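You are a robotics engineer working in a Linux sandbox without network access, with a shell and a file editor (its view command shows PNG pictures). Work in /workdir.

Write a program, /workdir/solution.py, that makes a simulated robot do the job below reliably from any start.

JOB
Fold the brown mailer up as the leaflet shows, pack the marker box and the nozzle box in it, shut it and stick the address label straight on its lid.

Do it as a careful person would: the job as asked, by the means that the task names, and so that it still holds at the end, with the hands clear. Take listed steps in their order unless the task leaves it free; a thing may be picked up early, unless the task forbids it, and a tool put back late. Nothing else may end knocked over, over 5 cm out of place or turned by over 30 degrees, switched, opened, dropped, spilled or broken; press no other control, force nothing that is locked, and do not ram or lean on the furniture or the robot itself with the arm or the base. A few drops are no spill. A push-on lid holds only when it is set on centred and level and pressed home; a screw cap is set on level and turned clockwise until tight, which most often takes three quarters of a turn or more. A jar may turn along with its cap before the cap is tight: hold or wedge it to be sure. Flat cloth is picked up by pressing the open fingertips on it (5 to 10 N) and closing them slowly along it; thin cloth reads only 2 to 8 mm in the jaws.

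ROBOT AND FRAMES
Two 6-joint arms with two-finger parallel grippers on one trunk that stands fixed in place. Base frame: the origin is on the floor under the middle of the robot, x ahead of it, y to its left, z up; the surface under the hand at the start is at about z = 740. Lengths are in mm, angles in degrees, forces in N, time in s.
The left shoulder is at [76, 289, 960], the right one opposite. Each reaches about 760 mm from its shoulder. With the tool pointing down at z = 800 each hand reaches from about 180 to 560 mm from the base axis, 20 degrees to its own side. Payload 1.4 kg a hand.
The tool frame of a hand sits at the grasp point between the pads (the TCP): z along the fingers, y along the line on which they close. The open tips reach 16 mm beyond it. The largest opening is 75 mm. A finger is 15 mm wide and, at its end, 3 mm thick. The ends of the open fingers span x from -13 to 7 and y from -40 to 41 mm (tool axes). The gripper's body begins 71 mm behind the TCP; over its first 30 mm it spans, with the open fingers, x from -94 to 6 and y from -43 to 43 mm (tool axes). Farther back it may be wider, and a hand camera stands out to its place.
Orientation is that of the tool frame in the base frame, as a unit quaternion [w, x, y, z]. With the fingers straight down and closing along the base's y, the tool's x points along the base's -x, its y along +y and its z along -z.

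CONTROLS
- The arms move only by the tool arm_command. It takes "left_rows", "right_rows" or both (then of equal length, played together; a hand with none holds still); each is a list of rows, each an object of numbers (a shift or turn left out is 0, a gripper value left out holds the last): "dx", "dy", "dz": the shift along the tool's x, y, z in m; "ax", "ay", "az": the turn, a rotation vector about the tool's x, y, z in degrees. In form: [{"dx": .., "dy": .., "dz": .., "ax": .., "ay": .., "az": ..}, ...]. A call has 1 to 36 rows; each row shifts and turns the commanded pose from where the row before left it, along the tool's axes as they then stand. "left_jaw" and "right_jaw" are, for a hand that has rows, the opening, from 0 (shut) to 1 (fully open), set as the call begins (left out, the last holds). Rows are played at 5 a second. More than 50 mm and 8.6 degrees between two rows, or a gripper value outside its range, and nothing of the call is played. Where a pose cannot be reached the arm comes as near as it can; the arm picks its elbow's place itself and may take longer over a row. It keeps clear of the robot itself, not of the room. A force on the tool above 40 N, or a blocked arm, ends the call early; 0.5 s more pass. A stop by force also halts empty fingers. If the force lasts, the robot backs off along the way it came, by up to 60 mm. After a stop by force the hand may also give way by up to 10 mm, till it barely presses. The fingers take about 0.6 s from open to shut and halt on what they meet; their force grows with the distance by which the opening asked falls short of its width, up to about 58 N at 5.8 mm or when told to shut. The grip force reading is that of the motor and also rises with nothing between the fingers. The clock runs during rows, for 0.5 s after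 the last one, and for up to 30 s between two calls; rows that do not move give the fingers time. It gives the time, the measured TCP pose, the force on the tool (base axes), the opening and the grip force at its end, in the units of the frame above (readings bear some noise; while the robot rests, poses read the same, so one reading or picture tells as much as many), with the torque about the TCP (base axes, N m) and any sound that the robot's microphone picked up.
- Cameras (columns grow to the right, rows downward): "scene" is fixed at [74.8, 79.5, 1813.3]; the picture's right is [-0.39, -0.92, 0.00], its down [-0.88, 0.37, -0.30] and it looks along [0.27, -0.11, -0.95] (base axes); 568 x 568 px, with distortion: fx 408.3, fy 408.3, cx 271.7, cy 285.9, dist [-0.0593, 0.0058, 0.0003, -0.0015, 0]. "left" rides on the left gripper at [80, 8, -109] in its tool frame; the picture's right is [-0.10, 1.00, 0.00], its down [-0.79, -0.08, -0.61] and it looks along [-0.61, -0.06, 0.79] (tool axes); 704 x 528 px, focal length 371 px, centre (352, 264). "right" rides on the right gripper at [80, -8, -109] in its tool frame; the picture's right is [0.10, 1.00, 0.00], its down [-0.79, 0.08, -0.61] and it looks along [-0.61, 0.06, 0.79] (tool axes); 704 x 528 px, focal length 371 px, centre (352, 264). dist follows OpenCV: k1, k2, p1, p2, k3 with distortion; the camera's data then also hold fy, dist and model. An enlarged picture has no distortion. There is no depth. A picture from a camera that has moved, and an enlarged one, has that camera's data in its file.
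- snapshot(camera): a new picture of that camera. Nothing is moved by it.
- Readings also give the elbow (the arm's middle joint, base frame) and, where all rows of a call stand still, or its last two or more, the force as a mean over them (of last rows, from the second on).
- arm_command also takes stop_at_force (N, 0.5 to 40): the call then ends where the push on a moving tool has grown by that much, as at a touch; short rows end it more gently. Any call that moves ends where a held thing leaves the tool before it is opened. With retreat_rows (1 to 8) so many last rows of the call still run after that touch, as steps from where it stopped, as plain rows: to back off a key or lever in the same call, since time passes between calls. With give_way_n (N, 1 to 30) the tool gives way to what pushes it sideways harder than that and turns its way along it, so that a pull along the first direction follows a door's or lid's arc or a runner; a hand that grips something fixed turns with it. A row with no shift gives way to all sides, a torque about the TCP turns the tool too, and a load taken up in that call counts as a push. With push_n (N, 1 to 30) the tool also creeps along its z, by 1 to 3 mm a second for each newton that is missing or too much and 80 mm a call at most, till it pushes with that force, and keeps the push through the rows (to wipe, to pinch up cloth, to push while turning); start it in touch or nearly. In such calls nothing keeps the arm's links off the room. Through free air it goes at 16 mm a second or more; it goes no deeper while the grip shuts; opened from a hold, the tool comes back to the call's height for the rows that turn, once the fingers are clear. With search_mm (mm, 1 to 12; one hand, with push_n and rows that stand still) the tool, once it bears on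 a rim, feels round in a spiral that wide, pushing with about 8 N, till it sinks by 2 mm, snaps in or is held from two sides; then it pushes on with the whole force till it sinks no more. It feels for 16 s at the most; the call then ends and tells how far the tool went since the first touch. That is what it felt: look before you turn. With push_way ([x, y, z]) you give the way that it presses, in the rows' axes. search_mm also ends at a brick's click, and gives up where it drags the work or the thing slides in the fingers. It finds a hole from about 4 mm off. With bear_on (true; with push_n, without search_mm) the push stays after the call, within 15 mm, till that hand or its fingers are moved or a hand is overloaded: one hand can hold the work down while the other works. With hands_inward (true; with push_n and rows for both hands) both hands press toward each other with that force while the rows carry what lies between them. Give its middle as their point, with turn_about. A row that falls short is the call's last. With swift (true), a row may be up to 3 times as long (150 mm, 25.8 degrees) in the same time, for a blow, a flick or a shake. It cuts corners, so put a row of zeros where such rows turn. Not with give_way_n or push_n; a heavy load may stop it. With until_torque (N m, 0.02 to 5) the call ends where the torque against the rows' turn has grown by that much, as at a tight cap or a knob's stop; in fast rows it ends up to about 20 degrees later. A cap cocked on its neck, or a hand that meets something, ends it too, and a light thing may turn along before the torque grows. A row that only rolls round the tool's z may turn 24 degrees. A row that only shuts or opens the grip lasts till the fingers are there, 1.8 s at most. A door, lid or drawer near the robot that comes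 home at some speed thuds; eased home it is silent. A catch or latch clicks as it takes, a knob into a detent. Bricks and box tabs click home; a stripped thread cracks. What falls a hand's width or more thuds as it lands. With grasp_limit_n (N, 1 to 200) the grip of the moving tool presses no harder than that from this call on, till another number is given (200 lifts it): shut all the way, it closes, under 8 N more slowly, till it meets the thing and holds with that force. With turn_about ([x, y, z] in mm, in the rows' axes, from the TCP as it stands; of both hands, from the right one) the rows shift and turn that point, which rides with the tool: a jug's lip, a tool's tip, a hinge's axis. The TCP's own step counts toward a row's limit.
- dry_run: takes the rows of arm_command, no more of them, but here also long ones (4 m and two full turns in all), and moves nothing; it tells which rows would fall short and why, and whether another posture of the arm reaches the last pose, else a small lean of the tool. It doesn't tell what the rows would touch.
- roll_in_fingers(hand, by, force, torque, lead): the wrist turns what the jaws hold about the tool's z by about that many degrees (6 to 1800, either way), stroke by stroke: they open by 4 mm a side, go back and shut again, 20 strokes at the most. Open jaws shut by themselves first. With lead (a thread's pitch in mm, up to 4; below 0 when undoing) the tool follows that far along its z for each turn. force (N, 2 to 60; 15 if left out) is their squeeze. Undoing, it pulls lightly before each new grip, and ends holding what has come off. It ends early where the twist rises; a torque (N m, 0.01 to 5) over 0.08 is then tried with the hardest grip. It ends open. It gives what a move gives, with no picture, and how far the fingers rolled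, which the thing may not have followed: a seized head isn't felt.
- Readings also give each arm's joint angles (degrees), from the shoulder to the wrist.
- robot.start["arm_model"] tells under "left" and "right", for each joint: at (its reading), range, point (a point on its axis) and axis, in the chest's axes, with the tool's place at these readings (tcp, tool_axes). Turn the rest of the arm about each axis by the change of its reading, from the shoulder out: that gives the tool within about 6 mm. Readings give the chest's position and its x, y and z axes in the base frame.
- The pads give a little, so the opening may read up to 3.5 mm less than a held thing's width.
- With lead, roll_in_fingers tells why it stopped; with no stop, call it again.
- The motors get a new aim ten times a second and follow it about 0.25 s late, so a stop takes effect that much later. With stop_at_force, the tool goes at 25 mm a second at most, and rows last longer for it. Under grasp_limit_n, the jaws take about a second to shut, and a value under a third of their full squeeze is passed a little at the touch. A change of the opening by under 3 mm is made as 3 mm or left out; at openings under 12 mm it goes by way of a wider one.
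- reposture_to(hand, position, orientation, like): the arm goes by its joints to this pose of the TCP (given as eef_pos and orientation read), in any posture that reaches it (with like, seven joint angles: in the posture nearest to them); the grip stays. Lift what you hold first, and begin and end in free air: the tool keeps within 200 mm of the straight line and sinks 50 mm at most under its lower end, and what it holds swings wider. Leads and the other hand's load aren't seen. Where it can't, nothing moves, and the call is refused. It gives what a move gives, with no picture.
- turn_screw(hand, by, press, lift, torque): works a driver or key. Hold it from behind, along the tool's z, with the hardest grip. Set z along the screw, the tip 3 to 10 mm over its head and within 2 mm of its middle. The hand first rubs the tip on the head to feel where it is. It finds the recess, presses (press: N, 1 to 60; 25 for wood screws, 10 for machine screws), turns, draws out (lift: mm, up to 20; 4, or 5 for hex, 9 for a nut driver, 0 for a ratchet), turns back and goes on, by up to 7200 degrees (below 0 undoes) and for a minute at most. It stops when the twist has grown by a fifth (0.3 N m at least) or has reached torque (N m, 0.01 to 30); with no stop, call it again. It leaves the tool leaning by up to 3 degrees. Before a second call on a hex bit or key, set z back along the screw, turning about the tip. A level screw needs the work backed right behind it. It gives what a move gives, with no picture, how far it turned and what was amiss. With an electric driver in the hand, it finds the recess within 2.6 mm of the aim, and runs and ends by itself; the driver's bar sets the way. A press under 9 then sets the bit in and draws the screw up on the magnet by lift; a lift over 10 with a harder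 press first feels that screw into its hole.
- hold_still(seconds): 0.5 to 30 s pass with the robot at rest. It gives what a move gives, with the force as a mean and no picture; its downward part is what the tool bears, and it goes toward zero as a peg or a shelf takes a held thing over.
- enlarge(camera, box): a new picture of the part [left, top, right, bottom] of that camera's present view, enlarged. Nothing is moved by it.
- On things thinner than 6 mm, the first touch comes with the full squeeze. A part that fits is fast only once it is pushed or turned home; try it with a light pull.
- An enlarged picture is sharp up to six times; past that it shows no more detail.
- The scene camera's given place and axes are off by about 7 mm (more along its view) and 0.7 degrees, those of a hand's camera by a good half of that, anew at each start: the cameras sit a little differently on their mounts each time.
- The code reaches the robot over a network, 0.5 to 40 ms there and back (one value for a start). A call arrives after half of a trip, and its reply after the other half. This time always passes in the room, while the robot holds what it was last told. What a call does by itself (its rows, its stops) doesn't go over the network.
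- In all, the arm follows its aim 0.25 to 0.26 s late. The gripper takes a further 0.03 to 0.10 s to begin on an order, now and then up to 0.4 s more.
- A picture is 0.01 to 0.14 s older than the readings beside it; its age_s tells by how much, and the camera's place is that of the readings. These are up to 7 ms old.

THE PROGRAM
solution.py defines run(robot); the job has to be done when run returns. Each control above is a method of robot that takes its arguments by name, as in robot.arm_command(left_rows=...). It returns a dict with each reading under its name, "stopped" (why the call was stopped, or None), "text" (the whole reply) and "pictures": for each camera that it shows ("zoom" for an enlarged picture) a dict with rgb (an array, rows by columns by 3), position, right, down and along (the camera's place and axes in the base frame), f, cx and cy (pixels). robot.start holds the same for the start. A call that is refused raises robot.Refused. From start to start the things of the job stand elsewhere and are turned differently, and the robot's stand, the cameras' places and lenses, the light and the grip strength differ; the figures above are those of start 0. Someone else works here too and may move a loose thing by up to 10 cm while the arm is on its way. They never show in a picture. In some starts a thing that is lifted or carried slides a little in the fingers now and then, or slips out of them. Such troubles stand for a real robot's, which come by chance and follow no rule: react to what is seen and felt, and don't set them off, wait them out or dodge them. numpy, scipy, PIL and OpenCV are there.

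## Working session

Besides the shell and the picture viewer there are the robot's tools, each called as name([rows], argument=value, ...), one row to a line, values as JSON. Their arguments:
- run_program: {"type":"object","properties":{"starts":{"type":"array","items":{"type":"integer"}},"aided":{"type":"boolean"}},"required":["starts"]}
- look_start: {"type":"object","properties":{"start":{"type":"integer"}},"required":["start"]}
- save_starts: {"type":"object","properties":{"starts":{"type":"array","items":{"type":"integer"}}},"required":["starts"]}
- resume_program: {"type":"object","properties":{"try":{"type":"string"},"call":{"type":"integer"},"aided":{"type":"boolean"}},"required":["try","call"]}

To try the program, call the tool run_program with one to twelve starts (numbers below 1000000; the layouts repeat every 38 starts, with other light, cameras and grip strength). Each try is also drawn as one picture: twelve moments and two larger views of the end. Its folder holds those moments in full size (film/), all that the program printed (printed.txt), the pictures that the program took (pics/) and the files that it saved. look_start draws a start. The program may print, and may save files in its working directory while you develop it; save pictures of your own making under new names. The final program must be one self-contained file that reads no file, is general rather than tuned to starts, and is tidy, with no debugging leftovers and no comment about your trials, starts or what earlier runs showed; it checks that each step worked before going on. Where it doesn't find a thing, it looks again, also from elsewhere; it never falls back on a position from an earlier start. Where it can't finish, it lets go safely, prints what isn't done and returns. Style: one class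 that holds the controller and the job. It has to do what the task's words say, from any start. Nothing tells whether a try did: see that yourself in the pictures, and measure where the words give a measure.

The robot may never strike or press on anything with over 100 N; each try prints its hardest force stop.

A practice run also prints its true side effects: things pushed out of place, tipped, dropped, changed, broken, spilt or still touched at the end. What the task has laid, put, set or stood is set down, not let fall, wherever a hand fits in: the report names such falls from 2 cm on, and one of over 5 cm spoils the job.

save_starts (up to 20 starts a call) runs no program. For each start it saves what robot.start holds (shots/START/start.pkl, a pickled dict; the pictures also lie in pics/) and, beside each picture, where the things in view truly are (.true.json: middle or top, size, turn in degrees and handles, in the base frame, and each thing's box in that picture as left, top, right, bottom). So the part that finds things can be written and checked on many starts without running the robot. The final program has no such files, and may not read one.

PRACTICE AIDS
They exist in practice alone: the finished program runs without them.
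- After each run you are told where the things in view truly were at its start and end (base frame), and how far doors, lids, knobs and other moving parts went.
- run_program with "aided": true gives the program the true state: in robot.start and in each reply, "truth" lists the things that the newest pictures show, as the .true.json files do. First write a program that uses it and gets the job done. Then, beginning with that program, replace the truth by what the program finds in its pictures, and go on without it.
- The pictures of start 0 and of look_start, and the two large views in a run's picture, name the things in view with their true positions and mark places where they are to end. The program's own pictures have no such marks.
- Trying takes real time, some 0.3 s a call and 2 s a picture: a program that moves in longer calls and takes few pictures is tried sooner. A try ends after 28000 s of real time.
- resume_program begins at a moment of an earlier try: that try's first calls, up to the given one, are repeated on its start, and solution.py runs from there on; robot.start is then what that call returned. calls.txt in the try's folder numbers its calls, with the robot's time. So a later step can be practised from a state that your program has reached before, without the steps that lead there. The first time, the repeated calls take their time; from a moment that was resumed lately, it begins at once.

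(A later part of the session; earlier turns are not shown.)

run_program(starts=[35,0,6,13,19,24], aided=true)

```text
start 35: the program ran to its end; ended at 136 s after 76 calls; force stops 0; side effects: parcel is still touched; parcel front is still touched; picture: runs/061_start35/film.png
truly, at the start (base frame, mm): brown mailer middle [408.0, -31.0, 741.0], turned -90.0 degrees; marker box middle [412.0, 330.0, 758.0], turned 32.0 degrees; brown mailer inside top [412.0, -31.0, 743.0], turned -90.0 degrees; nozzle box middle [483.0, 375.0, 758.0], turned 32.0 degrees; address label middle [463.0, -379.0, 815.0], turned -95.0 degrees; brown mailer right front ear middle [321.0, -147.0, 741.0], turned to -0.0 degrees (shut 90.0, open 0.0); brown mailer front wall middle [319.0, -32.0, 741.0], turned to 0.0 degrees (shut 90.0, open 0.0); brown mailer right outer wall middle [408.0, -157.0, 741.0], turned to -0.0 degrees (shut 90.0, open 0.0); brown mailer right wall top middle [409.0, -193.0, 741.0], turned to 0.0 degrees (shut 90.0, open 0.0); brown mailer right inner wall middle [409.0, -228.0, 741.0], turned to 0.0 degrees (shut 90.0, open 0.0); brown mailer left front ear middle [320.0, 83.0, 741.0], turned to -0.0 degrees (shut 90.0, open 0.0); brown mailer left wall top middle [407.0, 131.0, 741.0], turned to 0.0 degrees (shut 90.0, open 0.0); brown mailer left inner wall middle [407.0, 166.0, 741.0], turned to 0.0 degrees (shut 90.0, open 0.0); brown mailer left outer wall middle [407.0, 95.0, 741.0], turned to -0.0 degrees (shut 90.0, open 0.0); brown mailer right back ear middle [496.0, -146.0, 741.0], turned to 0.0 degrees (shut 90.0, open 0.0); brown mailer back wall middle [497.0, -31.0, 741.0], turned to -0.0 degrees (shut 90.0, open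 0.0)
truly, at the end (base frame, mm): brown mailer middle [408.0, -31.0, 741.0], turned -90.0 degrees; marker box middle [412.0, 330.0, 758.0], turned 32.0 degrees; brown mailer inside top [412.0, -31.0, 743.0], turned -90.0 degrees; nozzle box middle [483.0, 375.0, 758.0], turned 32.0 degrees; address label middle [463.0, -379.0, 815.0], turned -95.0 degrees; brown mailer front wall middle [319.0, -32.0, 742.0], turned to 1.1 degrees (shut 90.0, open 0.0); brown mailer back wall middle [497.0, -31.0, 741.0], turned to 0.0 degrees (shut 90.0, open 0.0); brown mailer right front ear middle [321.0, -147.0, 742.0], turned to 0.0 degrees (shut 90.0, open 0.0); brown mailer right back ear middle [496.0, -146.0, 741.0], turned to 0.0 degrees (shut 90.0, open 0.0); brown mailer right outer wall middle [409.0, -157.0, 742.0], turned to 0.0 degrees (shut 90.0, open 0.0); brown mailer left back ear middle [495.0, 84.0, 742.0], turned to 0.0 degrees (shut 90.0, open 0.0); brown mailer left outer wall middle [408.0, 95.0, 742.0], turned to 0.0 degrees (shut 90.0, open 0.0); brown mailer lid middle [585.0, -31.0, 742.0], turned to -0.0 degrees (shut 90.0, open 0.0); brown mailer right wall top middle [409.0, -193.0, 742.0], turned to -0.0 degrees (shut 90.0, open 0.0); brown mailer left front ear middle [320.0, 83.0, 742.0], turned to -0.0 degrees (shut 90.0, open 0.0); brown mailer right lid wing middle [585.0, -137.0, 742.0], turned to 0.0 degrees (shut 90.0, open 0.0)
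truly, parts that move: brown mailer right front ear turns from 90 (shut) to 0 (open) degrees: -0 at the start, -0 to -0 on the way, 0 at the end; brown mailer front wall turns from 90 (shut) to 0 (open) degrees: 0 at the start, 0 to 1.1 on the way, 1.1 at the end; brown mailer right outer wall turns from 90 (shut) to 0 (open) degrees: -0 at the start, -0 to -0 on the way, 0 at the end; brown mailer right wall top turns from 90 (shut) to 0 (open) degrees: 0 at the start, 0 to 0 on the way, -0 at the end; brown mailer right inner wall turns from 90 (shut) to 0 (open) degrees: 0 at the start, 0 to 0 on the way, 0 at the end; brown mailer left front ear turns from 90 (shut) to 0 (open) degrees: -0 at the start, -0 to -0 on the way, -0 at the end; brown mailer left wall top turns from 90 (shut) to 0 (open) degrees: 0 at the start, 0 to 0 on the way, 0 at the end; brown mailer left inner wall turns from 90 (shut) to 0 (open) degrees: 0 at the start, 0 to 0 on the way, 0 at the end

start 0: the program ran to its end; ended at 278 s after 175 calls; force stops 0; side effects: none; picture: runs/061_start0/film.png
truly, at the start (base frame, mm): brown mailer middle [382.0, -150.0, 741.0], turned -122.0 degrees; marker box middle [382.0, 368.0, 758.0], turned -46.0 degrees; brown mailer inside top [386.0, -152.0, 743.0], turned -122.0 degrees; nozzle box middle [440.0, 308.0, 758.0], turned -46.0 degrees; address label middle [463.0, -479.0, 815.0], turned -68.0 degrees; brown mailer right outer wall middle [316.0, -257.0, 741.0], turned to -0.0 degrees (shut 90.0, open 0.0); brown mailer front wall middle [307.0, -103.0, 741.0], turned to 0.0 degrees (shut 90.0, open 0.0); brown mailer left front ear middle [368.0, -6.0, 741.0], turned to -0.0 degrees (shut 90.0, open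 0.0); brown mailer right front ear middle [247.0, -202.0, 741.0], turned to -0.0 degrees (shut 90.0, open 0.0); brown mailer back wall middle [458.0, -196.0, 741.0], turned to -0.0 degrees (shut 90.0, open 0.0); brown mailer right wall top middle [298.0, -288.0, 741.0], turned to 0.0 degrees (shut 90.0, open 0.0); brown mailer right back ear middle [397.0, -294.0, 741.0], turned to 0.0 degrees (shut 90.0, open 0.0); brown mailer right inner wall middle [279.0, -318.0, 741.0], turned to 0.0 degrees (shut 90.0, open 0.0); brown mailer left outer wall middle [448.0, -42.0, 741.0], turned to -0.0 degrees (shut 90.0, open 0.0); brown mailer left wall top middle [467.0, -12.0, 741.0], turned to 0.0 degrees (shut 90.0, open 0.0); brown mailer left inner wall middle [485.0, 18.0, 741.0], turned to 0.0 degrees (shut 90.0, open 0.0)
truly, at the end (base frame, mm): brown mailer middle [383.0, -150.0, 741.0], turned -122.0 degrees; marker box middle [382.0, 368.0, 758.0], turned -46.0 degrees; brown mailer inside top [387.0, -152.0, 743.0], turned -122.0 degrees; nozzle box middle [440.0, 308.0, 758.0], turned -46.0 degrees; address label middle [463.0, -479.0, 815.0], turned -68.0 degrees; brown mailer right inner wall middle [280.0, -317.0, 742.0], turned to -0.0 degrees (shut 90.0, open 0.0); brown mailer right wall top middle [298.0, -287.0, 742.0], turned to -0.0 degrees (shut 90.0, open 0.0); web order board middle [404.0, 331.0, 744.0], turned -46.0 degrees; brown mailer right outer wall middle [317.0, -257.0, 742.0], turned to 0.0 degrees (shut 90.0, open 0.0); brown mailer right back ear middle [397.0, -293.0, 742.0], turned to 0.0 degrees (shut 90.0, open 0.0); brown mailer right front ear middle [248.0, -202.0, 742.0], turned to 0.0 degrees (shut 90.0, open 0.0); label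 feeder middle [500.0, -463.0, 777.0], turned -68.0 degrees; brown mailer right lid wing middle [478.0, -332.0, 742.0], turned to 0.0 degrees (shut 90.0, open 0.0); brown mailer back wall middle [459.0, -196.0, 742.0], turned to 0.0 degrees (shut 90.0, open 0.0); brown mailer front wall middle [308.0, -103.0, 742.0], turned to 0.0 degrees (shut 90.0, open 0.0); brown mailer lid middle [533.0, -242.0, 742.0], turned to -0.0 degrees (shut 90.0, open 0.0)
truly, parts that move: brown mailer right outer wall turns from 90 (shut) to 0 (open) degrees: -0 at the start, -0 to -0 on the way, 0 at the end; brown mailer front wall turns from 90 (shut) to 0 (open) degrees: 0 at the start, 0 to 1 on the way, 0 at the end; brown mailer left front ear turns from 90 (shut) to 0 (open) degrees: -0 at the start, -0 to -0 on the way, 0 at the end; brown mailer right front ear turns from 90 (shut) to 0 (open) degrees: -0 at the start, -0 to -0 on the way, 0 at the end; brown mailer back wall turns from 90 (shut) to 0 (open) degrees: -0 at the start, -0 to -0 on the way, 0 at the end; brown mailer right wall top turns from 90 (shut) to 0 (open) degrees: 0 at the start, 0 to 0 on the way, -0 at the end; brown mailer right back ear turns from 90 (shut) to 0 (open) degrees: 0 at the start, 0 to 0 on the way, 0 at the end; brown mailer right inner wall turns from 90 (shut) to 0 (open) degrees: 0 at the start, 0 to 0 on the way, -0 at the end

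start 6: the program ran to its end; ended at 300 s after 159 calls; force stops 0; side effects: none; picture: runs/061_start6/film.png
truly, at the start (base frame, mm): brown mailer middle [455.0, -174.0, 741.0], turned -108.0 degrees; marker box middle [460.0, 273.0, 758.0], turned -139.0 degrees; brown mailer inside top [459.0, -176.0, 743.0], turned -108.0 degrees; nozzle box middle [397.0, 218.0, 758.0], turned -139.0 degrees; address label middle [506.0, -484.0, 815.0], turned -69.0 degrees; brown mailer right front ear middle [336.0, -256.0, 741.0], turned to -0.0 degrees (shut 90.0, open 0.0); brown mailer right outer wall middle [416.0, -294.0, 741.0], turned to -0.0 degrees (shut 90.0, open 0.0); brown mailer right wall top middle [404.0, -328.0, 741.0], turned to 0.0 degrees (shut 90.0, open 0.0); brown mailer right inner wall middle [393.0, -361.0, 741.0], turned to 0.0 degrees (shut 90.0, open 0.0); brown mailer front wall middle [371.0, -146.0, 741.0], turned to 0.0 degrees (shut 90.0, open 0.0); brown mailer left front ear middle [408.0, -38.0, 741.0], turned to -0.0 degrees (shut 90.0, open 0.0); brown mailer right back ear middle [502.0, -311.0, 741.0], turned to 0.0 degrees (shut 90.0, open 0.0); web order board middle [422.0, 253.0, 744.0], turned -139.0 degrees; brown mailer left inner wall middle [517.0, 13.0, 741.0], turned to 0.0 degrees (shut 90.0, open 0.0); brown mailer left wall top middle [506.0, -21.0, 741.0], turned to 0.0 degrees (shut 90.0, open 0.0); brown mailer back wall middle [540.0, -202.0, 741.0], turned to -0.0 degrees (shut 90.0, open 0.0)
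truly, at the end (base frame, mm): brown mailer middle [458.0, -174.0, 741.0], turned -109.0 degrees; marker box middle [460.0, 273.0, 758.0], turned -139.0 degrees; brown mailer inside top [461.0, -175.0, 743.0], turned -109.0 degrees; nozzle box middle [397.0, 218.0, 758.0], turned -139.0 degrees; address label middle [506.0, -484.0, 815.0], turned -69.0 degrees; brown mailer right inner wall middle [392.0, -360.0, 742.0], turned to -0.0 degrees (shut 90.0, open 0.0); brown mailer right wall top middle [404.0, -327.0, 742.0], turned to -0.0 degrees (shut 90.0, open 0.0); brown mailer right front ear middle [337.0, -253.0, 742.0], turned to 0.0 degrees (shut 90.0, open 0.0); brown mailer right outer wall middle [416.0, -293.0, 742.0], turned to 0.0 degrees (shut 90.0, open 0.0); brown mailer right back ear middle [502.0, -312.0, 742.0], turned to 0.0 degrees (shut 90.0, open 0.0); label feeder middle [543.0, -469.0, 777.0], turned -69.0 degrees; brown mailer front wall middle [374.0, -145.0, 742.0], turned to 1.0 degrees (shut 90.0, open 0.0); brown mailer right lid wing middle [589.0, -333.0, 742.0], turned to 0.0 degrees (shut 90.0, open 0.0); brown mailer back wall middle [542.0, -204.0, 742.0], turned to 0.0 degrees (shut 90.0, open 0.0); brown mailer lid middle [624.0, -233.0, 742.0], turned to -0.0 degrees (shut 90.0, open 0.0); brown mailer left front ear middle [413.0, -36.0, 742.0], turned to 0.0 degrees (shut 90.0, open 0.0)
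truly, parts that move: brown mailer right front ear turns from 90 (shut) to 0 (open) degrees: -0 at the start, -0 to -0 on the way, 0 at the end; brown mailer right outer wall turns from 90 (shut) to 0 (open) degrees: -0 at the start, -0 to -0 on the way, 0 at the end; brown mailer right wall top turns from 90 (shut) to 0 (open) degrees: 0 at the start, 0 to 0 on the way, -0 at the end; brown mailer right inner wall turns from 90 (shut) to 0 (open) degrees: 0 at the start, 0 to 0 on the way, -0 at the end; brown mailer front wall turns from 90 (shut) to 0 (open) degrees: 0 at the start, 0 to 1 on the way, 1 at the end; brown mailer left front ear turns from 90 (shut) to 0 (open) degrees: -0 at the start, -0 to -0 on the way, 0 at the end; brown mailer right back ear turns from 90 (shut) to 0 (open) degrees: 0 at the start, 0 to 0 on the way, 0 at the end; brown mailer left inner wall turns from 90 (shut) to 0 (open) degrees: 0 at the start, 0 to 0 on the way, -0 at the end

start 13: the program ran to its end; ended at 158 s after 115 calls; force stops 3, the hardest at 40 N; side effects: none; picture: runs/061_start13/film.png
truly, at the start (base frame, mm): brown mailer middle [287.0, 113.0, 741.0], turned -102.0 degrees; marker box middle [345.0, 510.0, 758.0], turned -28.0 degrees; brown mailer inside top [291.0, 112.0, 743.0], turned -102.0 degrees; nozzle box middle [419.0, 471.0, 758.0], turned -28.0 degrees; address label middle [417.0, -276.0, 815.0], turned -60.0 degrees; brown mailer right outer wall middle [260.0, -10.0, 741.0], turned to -0.0 degrees (shut 90.0, open 0.0); brown mailer right wall top middle [252.0, -45.0, 741.0], turned to 0.0 degrees (shut 90.0, open 0.0); brown mailer right back ear middle [348.0, -18.0, 741.0], turned to 0.0 degrees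 (shut 90.0, open 0.0); brown mailer right inner wall middle [244.0, -79.0, 741.0], turned to 0.0 degrees (shut 90.0, open 0.0); brown mailer right front ear middle [176.0, 20.0, 741.0], turned to -0.0 degrees (shut 90.0, open 0.0); brown mailer back wall middle [374.0, 94.0, 741.0], turned to -0.0 degrees (shut 90.0, open 0.0); brown mailer front wall middle [200.0, 132.0, 741.0], turned to 0.0 degrees (shut 90.0, open 0.0); brown mailer right lid wing middle [436.0, -28.0, 741.0], turned to 0.0 degrees (shut 90.0, open 0.0); brown mailer lid middle [459.0, 75.0, 741.0], turned to -0.0 degrees (shut 90.0, open 0.0); brown mailer left outer wall middle [314.0, 236.0, 741.0], turned to -0.0 degrees (shut 90.0, open 0.0); brown mailer left back ear middle [397.0, 207.0, 741.0], turned to 0.0 degrees (shut 90.0, open 0.0)
truly, at the end (base frame, mm): brown mailer middle [293.0, 111.0, 741.0], turned -102.0 degrees; marker box middle [345.0, 510.0, 758.0], turned -28.0 degrees; brown mailer inside top [297.0, 111.0, 743.0], turned -102.0 degrees; nozzle box middle [419.0, 471.0, 758.0], turned -28.0 degrees; address label middle [417.0, -276.0, 815.0], turned -60.0 degrees; web order board middle [378.0, 482.0, 744.0], turned -28.0 degrees; brown mailer left inner wall middle [335.0, 304.0, 742.0], turned to -0.0 degrees (shut 90.0, open 0.0); brown mailer left wall top middle [328.0, 270.0, 742.0], turned to -0.0 degrees (shut 90.0, open 0.0); brown mailer left front ear middle [232.0, 243.0, 742.0], turned to 0.0 degrees (shut 90.0, open 0.0); brown mailer left outer wall middle [320.0, 235.0, 742.0], turned to 0.1 degrees (shut 90.0, open 0.0); label feeder middle [452.0, -256.0, 777.0], turned -60.0 degrees; brown mailer left back ear middle [403.0, 205.0, 742.0],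 turned to 0.1 degrees (shut 90.0, open 0.0); brown mailer front wall middle [206.0, 130.0, 742.0], turned to 0.1 degrees (shut 90.0, open 0.0); brown mailer left lid wing middle [488.0, 177.0, 742.0], turned to 0.0 degrees (shut 90.0, open 0.0); web order leaflet middle [645.0, 420.0, 873.0], turned -90.0 degrees; brown mailer right inner wall middle [251.0, -81.0, 742.0], turned to -0.0 degrees (shut 90.0, open 0.0)
truly, parts that move: brown mailer right outer wall turns from 90 (shut) to 0 (open) degrees: -0 at the start, -0 to -0 on the way, 0 at the end; brown mailer right wall top turns from 90 (shut) to 0 (open) degrees: 0 at the start, 0 to 0 on the way, -0 at the end; brown mailer right back ear turns from 90 (shut) to 0 (open) degrees: 0 at the start, 0 to 0 on the way, 0 at the end; brown mailer right inner wall turns from 90 (shut) to 0 (open) degrees: 0 at the start, 0 to 0 on the way, -0 at the end; brown mailer right front ear turns from 90 (shut) to 0 (open) degrees: -0 at the start, -0 to -0 on the way, 0 at the end; brown mailer back wall turns from 90 (shut) to 0 (open) degrees: -0 at the start, -0 to -0 on the way, 0 at the end; brown mailer front wall turns from 90 (shut) to 0 (open) degrees: 0 at the start, 0 to 0.1 on the way, 0.1 at the end; brown mailer right lid wing turns from 90 (shut) to 0 (open) degrees: 0 at the start, 0 to 0 on the way, 0 at the end

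start 19: the program ran to its end; ended at 167 s after 112 calls; force stops 0; side effects: none; picture: runs/061_start19/film.png
truly, at the start (base frame, mm): brown mailer middle [425.0, -7.0, 741.0], turned -122.0 degrees; marker box middle [412.0, 367.0, 758.0], turned 103.0 degrees; brown mailer inside top [428.0, -9.0, 743.0], turned -122.0 degrees; nozzle box middle [392.0, 449.0, 758.0], turned 103.0 degrees; address label middle [483.0, -347.0, 815.0], turned -116.0 degrees; brown mailer left front ear middle [411.0, 137.0, 741.0], turned to -0.0 degrees (shut 90.0, open 0.0); brown mailer front wall middle [349.0, 40.0, 741.0], turned to 0.0 degrees (shut 90.0, open 0.0); web order board middle [412.0, 410.0, 744.0], turned 103.0 degrees; brown mailer left wall top middle [510.0, 130.0, 741.0], turned to 0.0 degrees (shut 90.0, open 0.0); brown mailer left outer wall middle [491.0, 100.0, 741.0], turned to -0.0 degrees (shut 90.0, open 0.0); brown mailer left inner wall middle [529.0, 160.0, 741.0], turned to 0.0 degrees (shut 90.0, open 0.0); label feeder middle [519.0, -365.0, 777.0], turned -116.0 degrees; brown mailer right inner wall middle [320.0, -174.0, 741.0], turned to 0.0 degrees (shut 90.0, open 0.0); brown mailer right front ear middle [290.0, -58.0, 741.0], turned to -0.0 degrees (shut 90.0, open 0.0); brown mailer right wall top middle [339.0, -144.0, 741.0], turned to 0.0 degrees (shut 90.0, open 0.0); brown mailer left back ear middle [560.0, 44.0, 741.0], turned to 0.0 degrees (shut 90.0, open 0.0)
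truly, at the end (base frame, mm): brown mailer middle [423.0, -8.0, 741.0], turned -118.0 degrees; marker box middle [412.0, 367.0, 758.0], turned 103.0 degrees; brown mailer inside top [426.0, -10.0, 743.0], turned -118.0 degrees; nozzle box middle [392.0, 449.0, 758.0], turned 103.0 degrees; address label middle [483.0, -347.0, 815.0], turned -116.0 degrees; web order board middle [412.0, 410.0, 744.0], turned 103.0 degrees; label feeder middle [519.0, -365.0, 777.0], turned -116.0 degrees; brown mailer right inner wall middle [329.0, -181.0, 742.0], turned to -0.0 degrees (shut 90.0, open 0.0); brown mailer right wall top middle [346.0, -150.0, 742.0], turned to -0.0 degrees (shut 90.0, open 0.0); brown mailer right outer wall middle [363.0, -119.0, 742.0], turned to 0.0 degrees (shut 90.0, open 0.0); brown mailer right back ear middle [445.0, -151.0, 742.0], turned to 0.0 degrees (shut 90.0, open 0.0); brown mailer left front ear middle [401.0, 135.0, 742.0], turned to 0.0 degrees (shut 90.0, open 0.0); brown mailer right lid wing middle [528.0, -185.0, 742.0], turned to 0.0 degrees (shut 90.0, open 0.0); brown mailer right front ear middle [291.0, -67.0, 742.0], turned to 0.0 degrees (shut 90.0, open 0.0); brown mailer left inner wall middle [517.0, 165.0, 742.0], turned to -0.0 degrees (shut 90.0, open 0.0); brown mailer left wall top middle [500.0, 134.0, 742.0], turned to -0.0 degrees (shut 90.0, open 0.0)
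truly, parts that move: brown mailer left front ear turns from 90 (shut) to 0 (open) degrees: -0 at the start, -0 to -0 on the way, 0 at the end; brown mailer front wall turns from 90 (shut) to 0 (open) degrees: 0 at the start, 0 to 0.1 on the way, 0.1 at the end; brown mailer left wall top turns from 90 (shut) to 0 (open) degrees: 0 at the start, 0 to 0 on the way, -0 at the end; brown mailer left outer wall turns from 90 (shut) to 0 (open) degrees: -0 at the start, -0 to -0 on the way, 0 at the end; brown mailer left inner wall turns from 90 (shut) to 0 (open) degrees: 0 at the start, 0 to 0 on the way, -0 at the end; brown mailer right inner wall turns from 90 (shut) to 0 (open) degrees: 0 at the start, 0 to 0 on the way, -0 at the end; brown mailer right front ear turns from 90 (shut) to 0 (open) degrees: -0 at the start, -0 to -0 on the way, 0 at the end; brown mailer right wall top turns from 90 (shut) to 0 (open) degrees: 0 at the start, 0 to 0 on the way, -0 at the end

start 24: the program ran to its end; ended at 179 s after 115 calls; force stops 0; side effects: none; picture: runs/061_start24/film.png
truly, at the start (base frame, mm): brown mailer middle [447.0, -25.0, 741.0], turned -54.0 degrees; marker box middle [443.0, 370.0, 758.0], turned 26.0 degrees; brown mailer inside top [450.0, -23.0, 743.0], turned -54.0 degrees; nozzle box middle [518.0, 406.0, 758.0], turned 26.0 degrees; address label middle [567.0, -350.0, 815.0], turned -124.0 degrees; brown mailer left front ear middle [308.0, 17.0, 741.0], turned to -0.0 degrees (shut 90.0, open 0.0); brown mailer front wall middle [375.0, -77.0, 741.0], turned to 0.0 degrees (shut 90.0, open 0.0); brown mailer left outer wall middle [373.0, 77.0, 741.0], turned to -0.0 degrees (shut 90.0, open 0.0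); brown mailer left wall top middle [352.0, 106.0, 741.0], turned to -0.0 degrees (shut 90.0, open 0.0); brown mailer left inner wall middle [332.0, 135.0, 741.0], turned to 0.0 degrees (shut 90.0, open 0.0); brown mailer right front ear middle [442.0, -170.0, 741.0], turned to -0.0 degrees (shut 90.0, open 0.0); web order board middle [485.0, 379.0, 744.0], turned 26.0 degrees; brown mailer left back ear middle [451.0, 119.0, 741.0], turned to 0.0 degrees (shut 90.0, open 0.0); brown mailer back wall middle [519.0, 27.0, 741.0], turned to -0.0 degrees (shut 90.0, open 0.0); brown mailer right outer wall middle [520.0, -127.0, 741.0], turned to -0.0 degrees (shut 90.0, open 0.0); brown mailer right wall top middle [541.0, -157.0, 741.0], turned to 0.0 degrees (shut 90.0, open 0.0)
truly, at the end (base frame, mm): brown mailer middle [450.0, -22.0, 741.0], turned -56.0 degrees; marker box middle [443.0, 370.0, 758.0], turned 26.0 degrees; brown mailer inside top [454.0, -19.0, 743.0], turned -56.0 degrees; nozzle box middle [518.0, 406.0, 758.0], turned 26.0 degrees; address label middle [567.0, -350.0, 815.0], turned -124.0 degrees; web order board middle [485.0, 379.0, 744.0], turned 26.0 degrees; brown mailer left inner wall middle [340.0, 142.0, 742.0], turned to -0.0 degrees (shut 90.0, open 0.0); brown mailer left wall top middle [360.0, 113.0, 742.0], turned to -0.0 degrees (shut 90.0, open 0.0); brown mailer right front ear middle [442.0, -166.0, 742.0], turned to 0.0 degrees (shut 90.0, open 0.0); brown mailer left back ear middle [459.0, 123.0, 742.0], turned to 0.0 degrees (shut 90.0, open 0.0); brown mailer left outer wall middle [380.0, 83.0, 742.0], turned to 0.0 degrees (shut 90.0, open 0.0); brown mailer left lid wing middle [537.0, 165.0, 742.0], turned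 to 0.0 degrees (shut 90.0, open 0.0); label feeder middle [600.0, -372.0, 777.0], turned -124.0 degrees; brown mailer front wall middle [377.0, -71.0, 742.0], turned to 0.1 degrees (shut 90.0, open 0.0); brown mailer left front ear middle [313.0, 25.0, 742.0], turned to 0.0 degrees (shut 90.0, open 0.0); brown mailer right inner wall middle [561.0, -185.0, 742.0], turned to -0.0 degrees (shut 90.0, open 0.0)
truly, parts that move: brown mailer left front ear turns from 90 (shut) to 0 (open) degrees: -0 at the start, -0 to -0 on the way, 0 at the end; brown mailer front wall turns from 90 (shut) to 0 (open) degrees: 0 at the start, 0 to 0.1 on the way, 0.1 at the end; brown mailer left outer wall turns from 90 (shut) to 0 (open) degrees: -0 at the start, -0 to -0 on the way, 0 at the end; brown mailer left wall top turns from 90 (shut) to 0 (open) degrees: -0 at the start, -0 to -0 on the way, -0 at the end; brown mailer left inner wall turns from 90 (shut) to 0 (open) degrees: 0 at the start, 0 to 0 on the way, -0 at the end; brown mailer right front ear turns from 90 (shut) to 0 (open) degrees: -0 at the start, -0 to -0 on the way, 0 at the end; brown mailer left back ear turns from 90 (shut) to 0 (open) degrees: 0 at the start, 0 to 0 on the way, 0 at the end; brown mailer back wall turns from 90 (shut) to 0 (open) degrees: -0 at the start, -0 to -0 on the way, 0 at the end
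```

```bash
cd /workdir; wc -l w/*.py; ls runs/061_start35; cat runs/061_start35/log.txt | head -150
```

```text
  274 w/ctl.py
  122 w/dev.py
  298 w/eye.py
  294 w/geo.py
  122 w/job.py
   34 w/label.py
  154 w/lid.py
  237 w/ops.py
   32 w/opt.py
   51 w/stub.py
 1618 total
calls.txt
film
film.png
log.txt
ov
pics
printed.txt
solution.py
st
discover 5 m [404. -22.] -90  l [593. 328.] -90 
cal 45 M [399.9 -23.9] -89 table [202. 808.] res [4.5 3.  2.8 1.7] 19 tips 1.1
discover 54 l [588. 328.] -89  l [ 460. -370.] -90 (-1,-0,4.0) mb [399. 338.] -57 (1,-1,0.2) nb [471. 383.] -56 (-1,-1,1.2) b [437. 357.] -56 
== 55 raise the front wall t=108 real=175 cpu=16
  way front_wall right 0s
  look 59 hold sr moved 2 M(399,-24,-88) err (1,-1,0.2) 0.96/150  0.2s
     60 hold 30 l at [26.3 27.6 11.5] lag [-1.3  2.5  0.5] w 30.2
     65 hold 32 l at [16.1 26.5 -6.2] lag [ 8.9  3.5 10.2] w 30.2
  look 67 peel sr moved 1 M(399,-24,-89) err (1,-0,0.1) 0.97/173  0.2s
     68 peel 68 r at [  41.3 -107.7    9.3] lag [-1.3  2.2  0.3] w 42.0
     73 peel 70 r at [  41.9 -109.7    0.1] lag [-1.9  5.2  2.5] w 41.9
     74 peel 71 r at [ 38.8 -96.6   2.1] lag [ 1.2 -3.9  0.6] w 42.7
  >> 75 right hand out of reach, approached as far as the arm can: row 15 (row 15: the arm would meet the other arm; short by 3.0 mm and 1.0 degrees)
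  PRINT Trouble while trying to raise the front wall: the right arm was stopped: out of reach.
  >> 76 right hand out of reach, approached as far as the arm can: row 1 (row 1: the arm would meet the other arm; short by 6.0 mm and 1.0 degrees)
   self.lift(h, 60, way if self.rehearse(self.M, (), 'lift', h, 60, way) > -99 else Z)
    ~~~~~~~~~^^^^^^^^^^^^^^^^^^^^^^^^^^^^^^^^^^^^^^^^^^^^^^^^^^^^^^^^^^^^^^^^^^^^^^^^^^
  File "/workdir/w/ctl.py", line 259, in lift
    self.move(h, [self.place(G[:3, 3] + way * d, G[:3, :3]) for d in (2, by)])
    ~~~~~~~~~^^^^^^^^^^^^^^^^^^^^^^^^^^^^^^^^^^^^^^^^^^^^^^^^^^^^^^^^^^^^^^^^^
  File "/workdir/w/dev.py", line 53, in move
    super().move(h,*a,**k)
    ~~~~~~~~~~~~^^^^^^^^^^
  File "/workdir/w/ctl.py", line 213, in move
    self.follow(h, path, **options)
    ~~~~~~~~~~~^^^^^^^^^^^^^^^^^^^^
  File "/workdir/w/ctl.py", line 197, in follow
    self.play(h, postures, **options)
    ~~~~~~~~~^^^^^^^^^^^^^^^^^^^^^^^^
  File "/workdir/w/ctl.py", line 183, in play
    raise RuntimeError(f"the {h} arm was stopped: {stopped or 'out of reach'}")
RuntimeError: the right arm was stopped: out of reach
```

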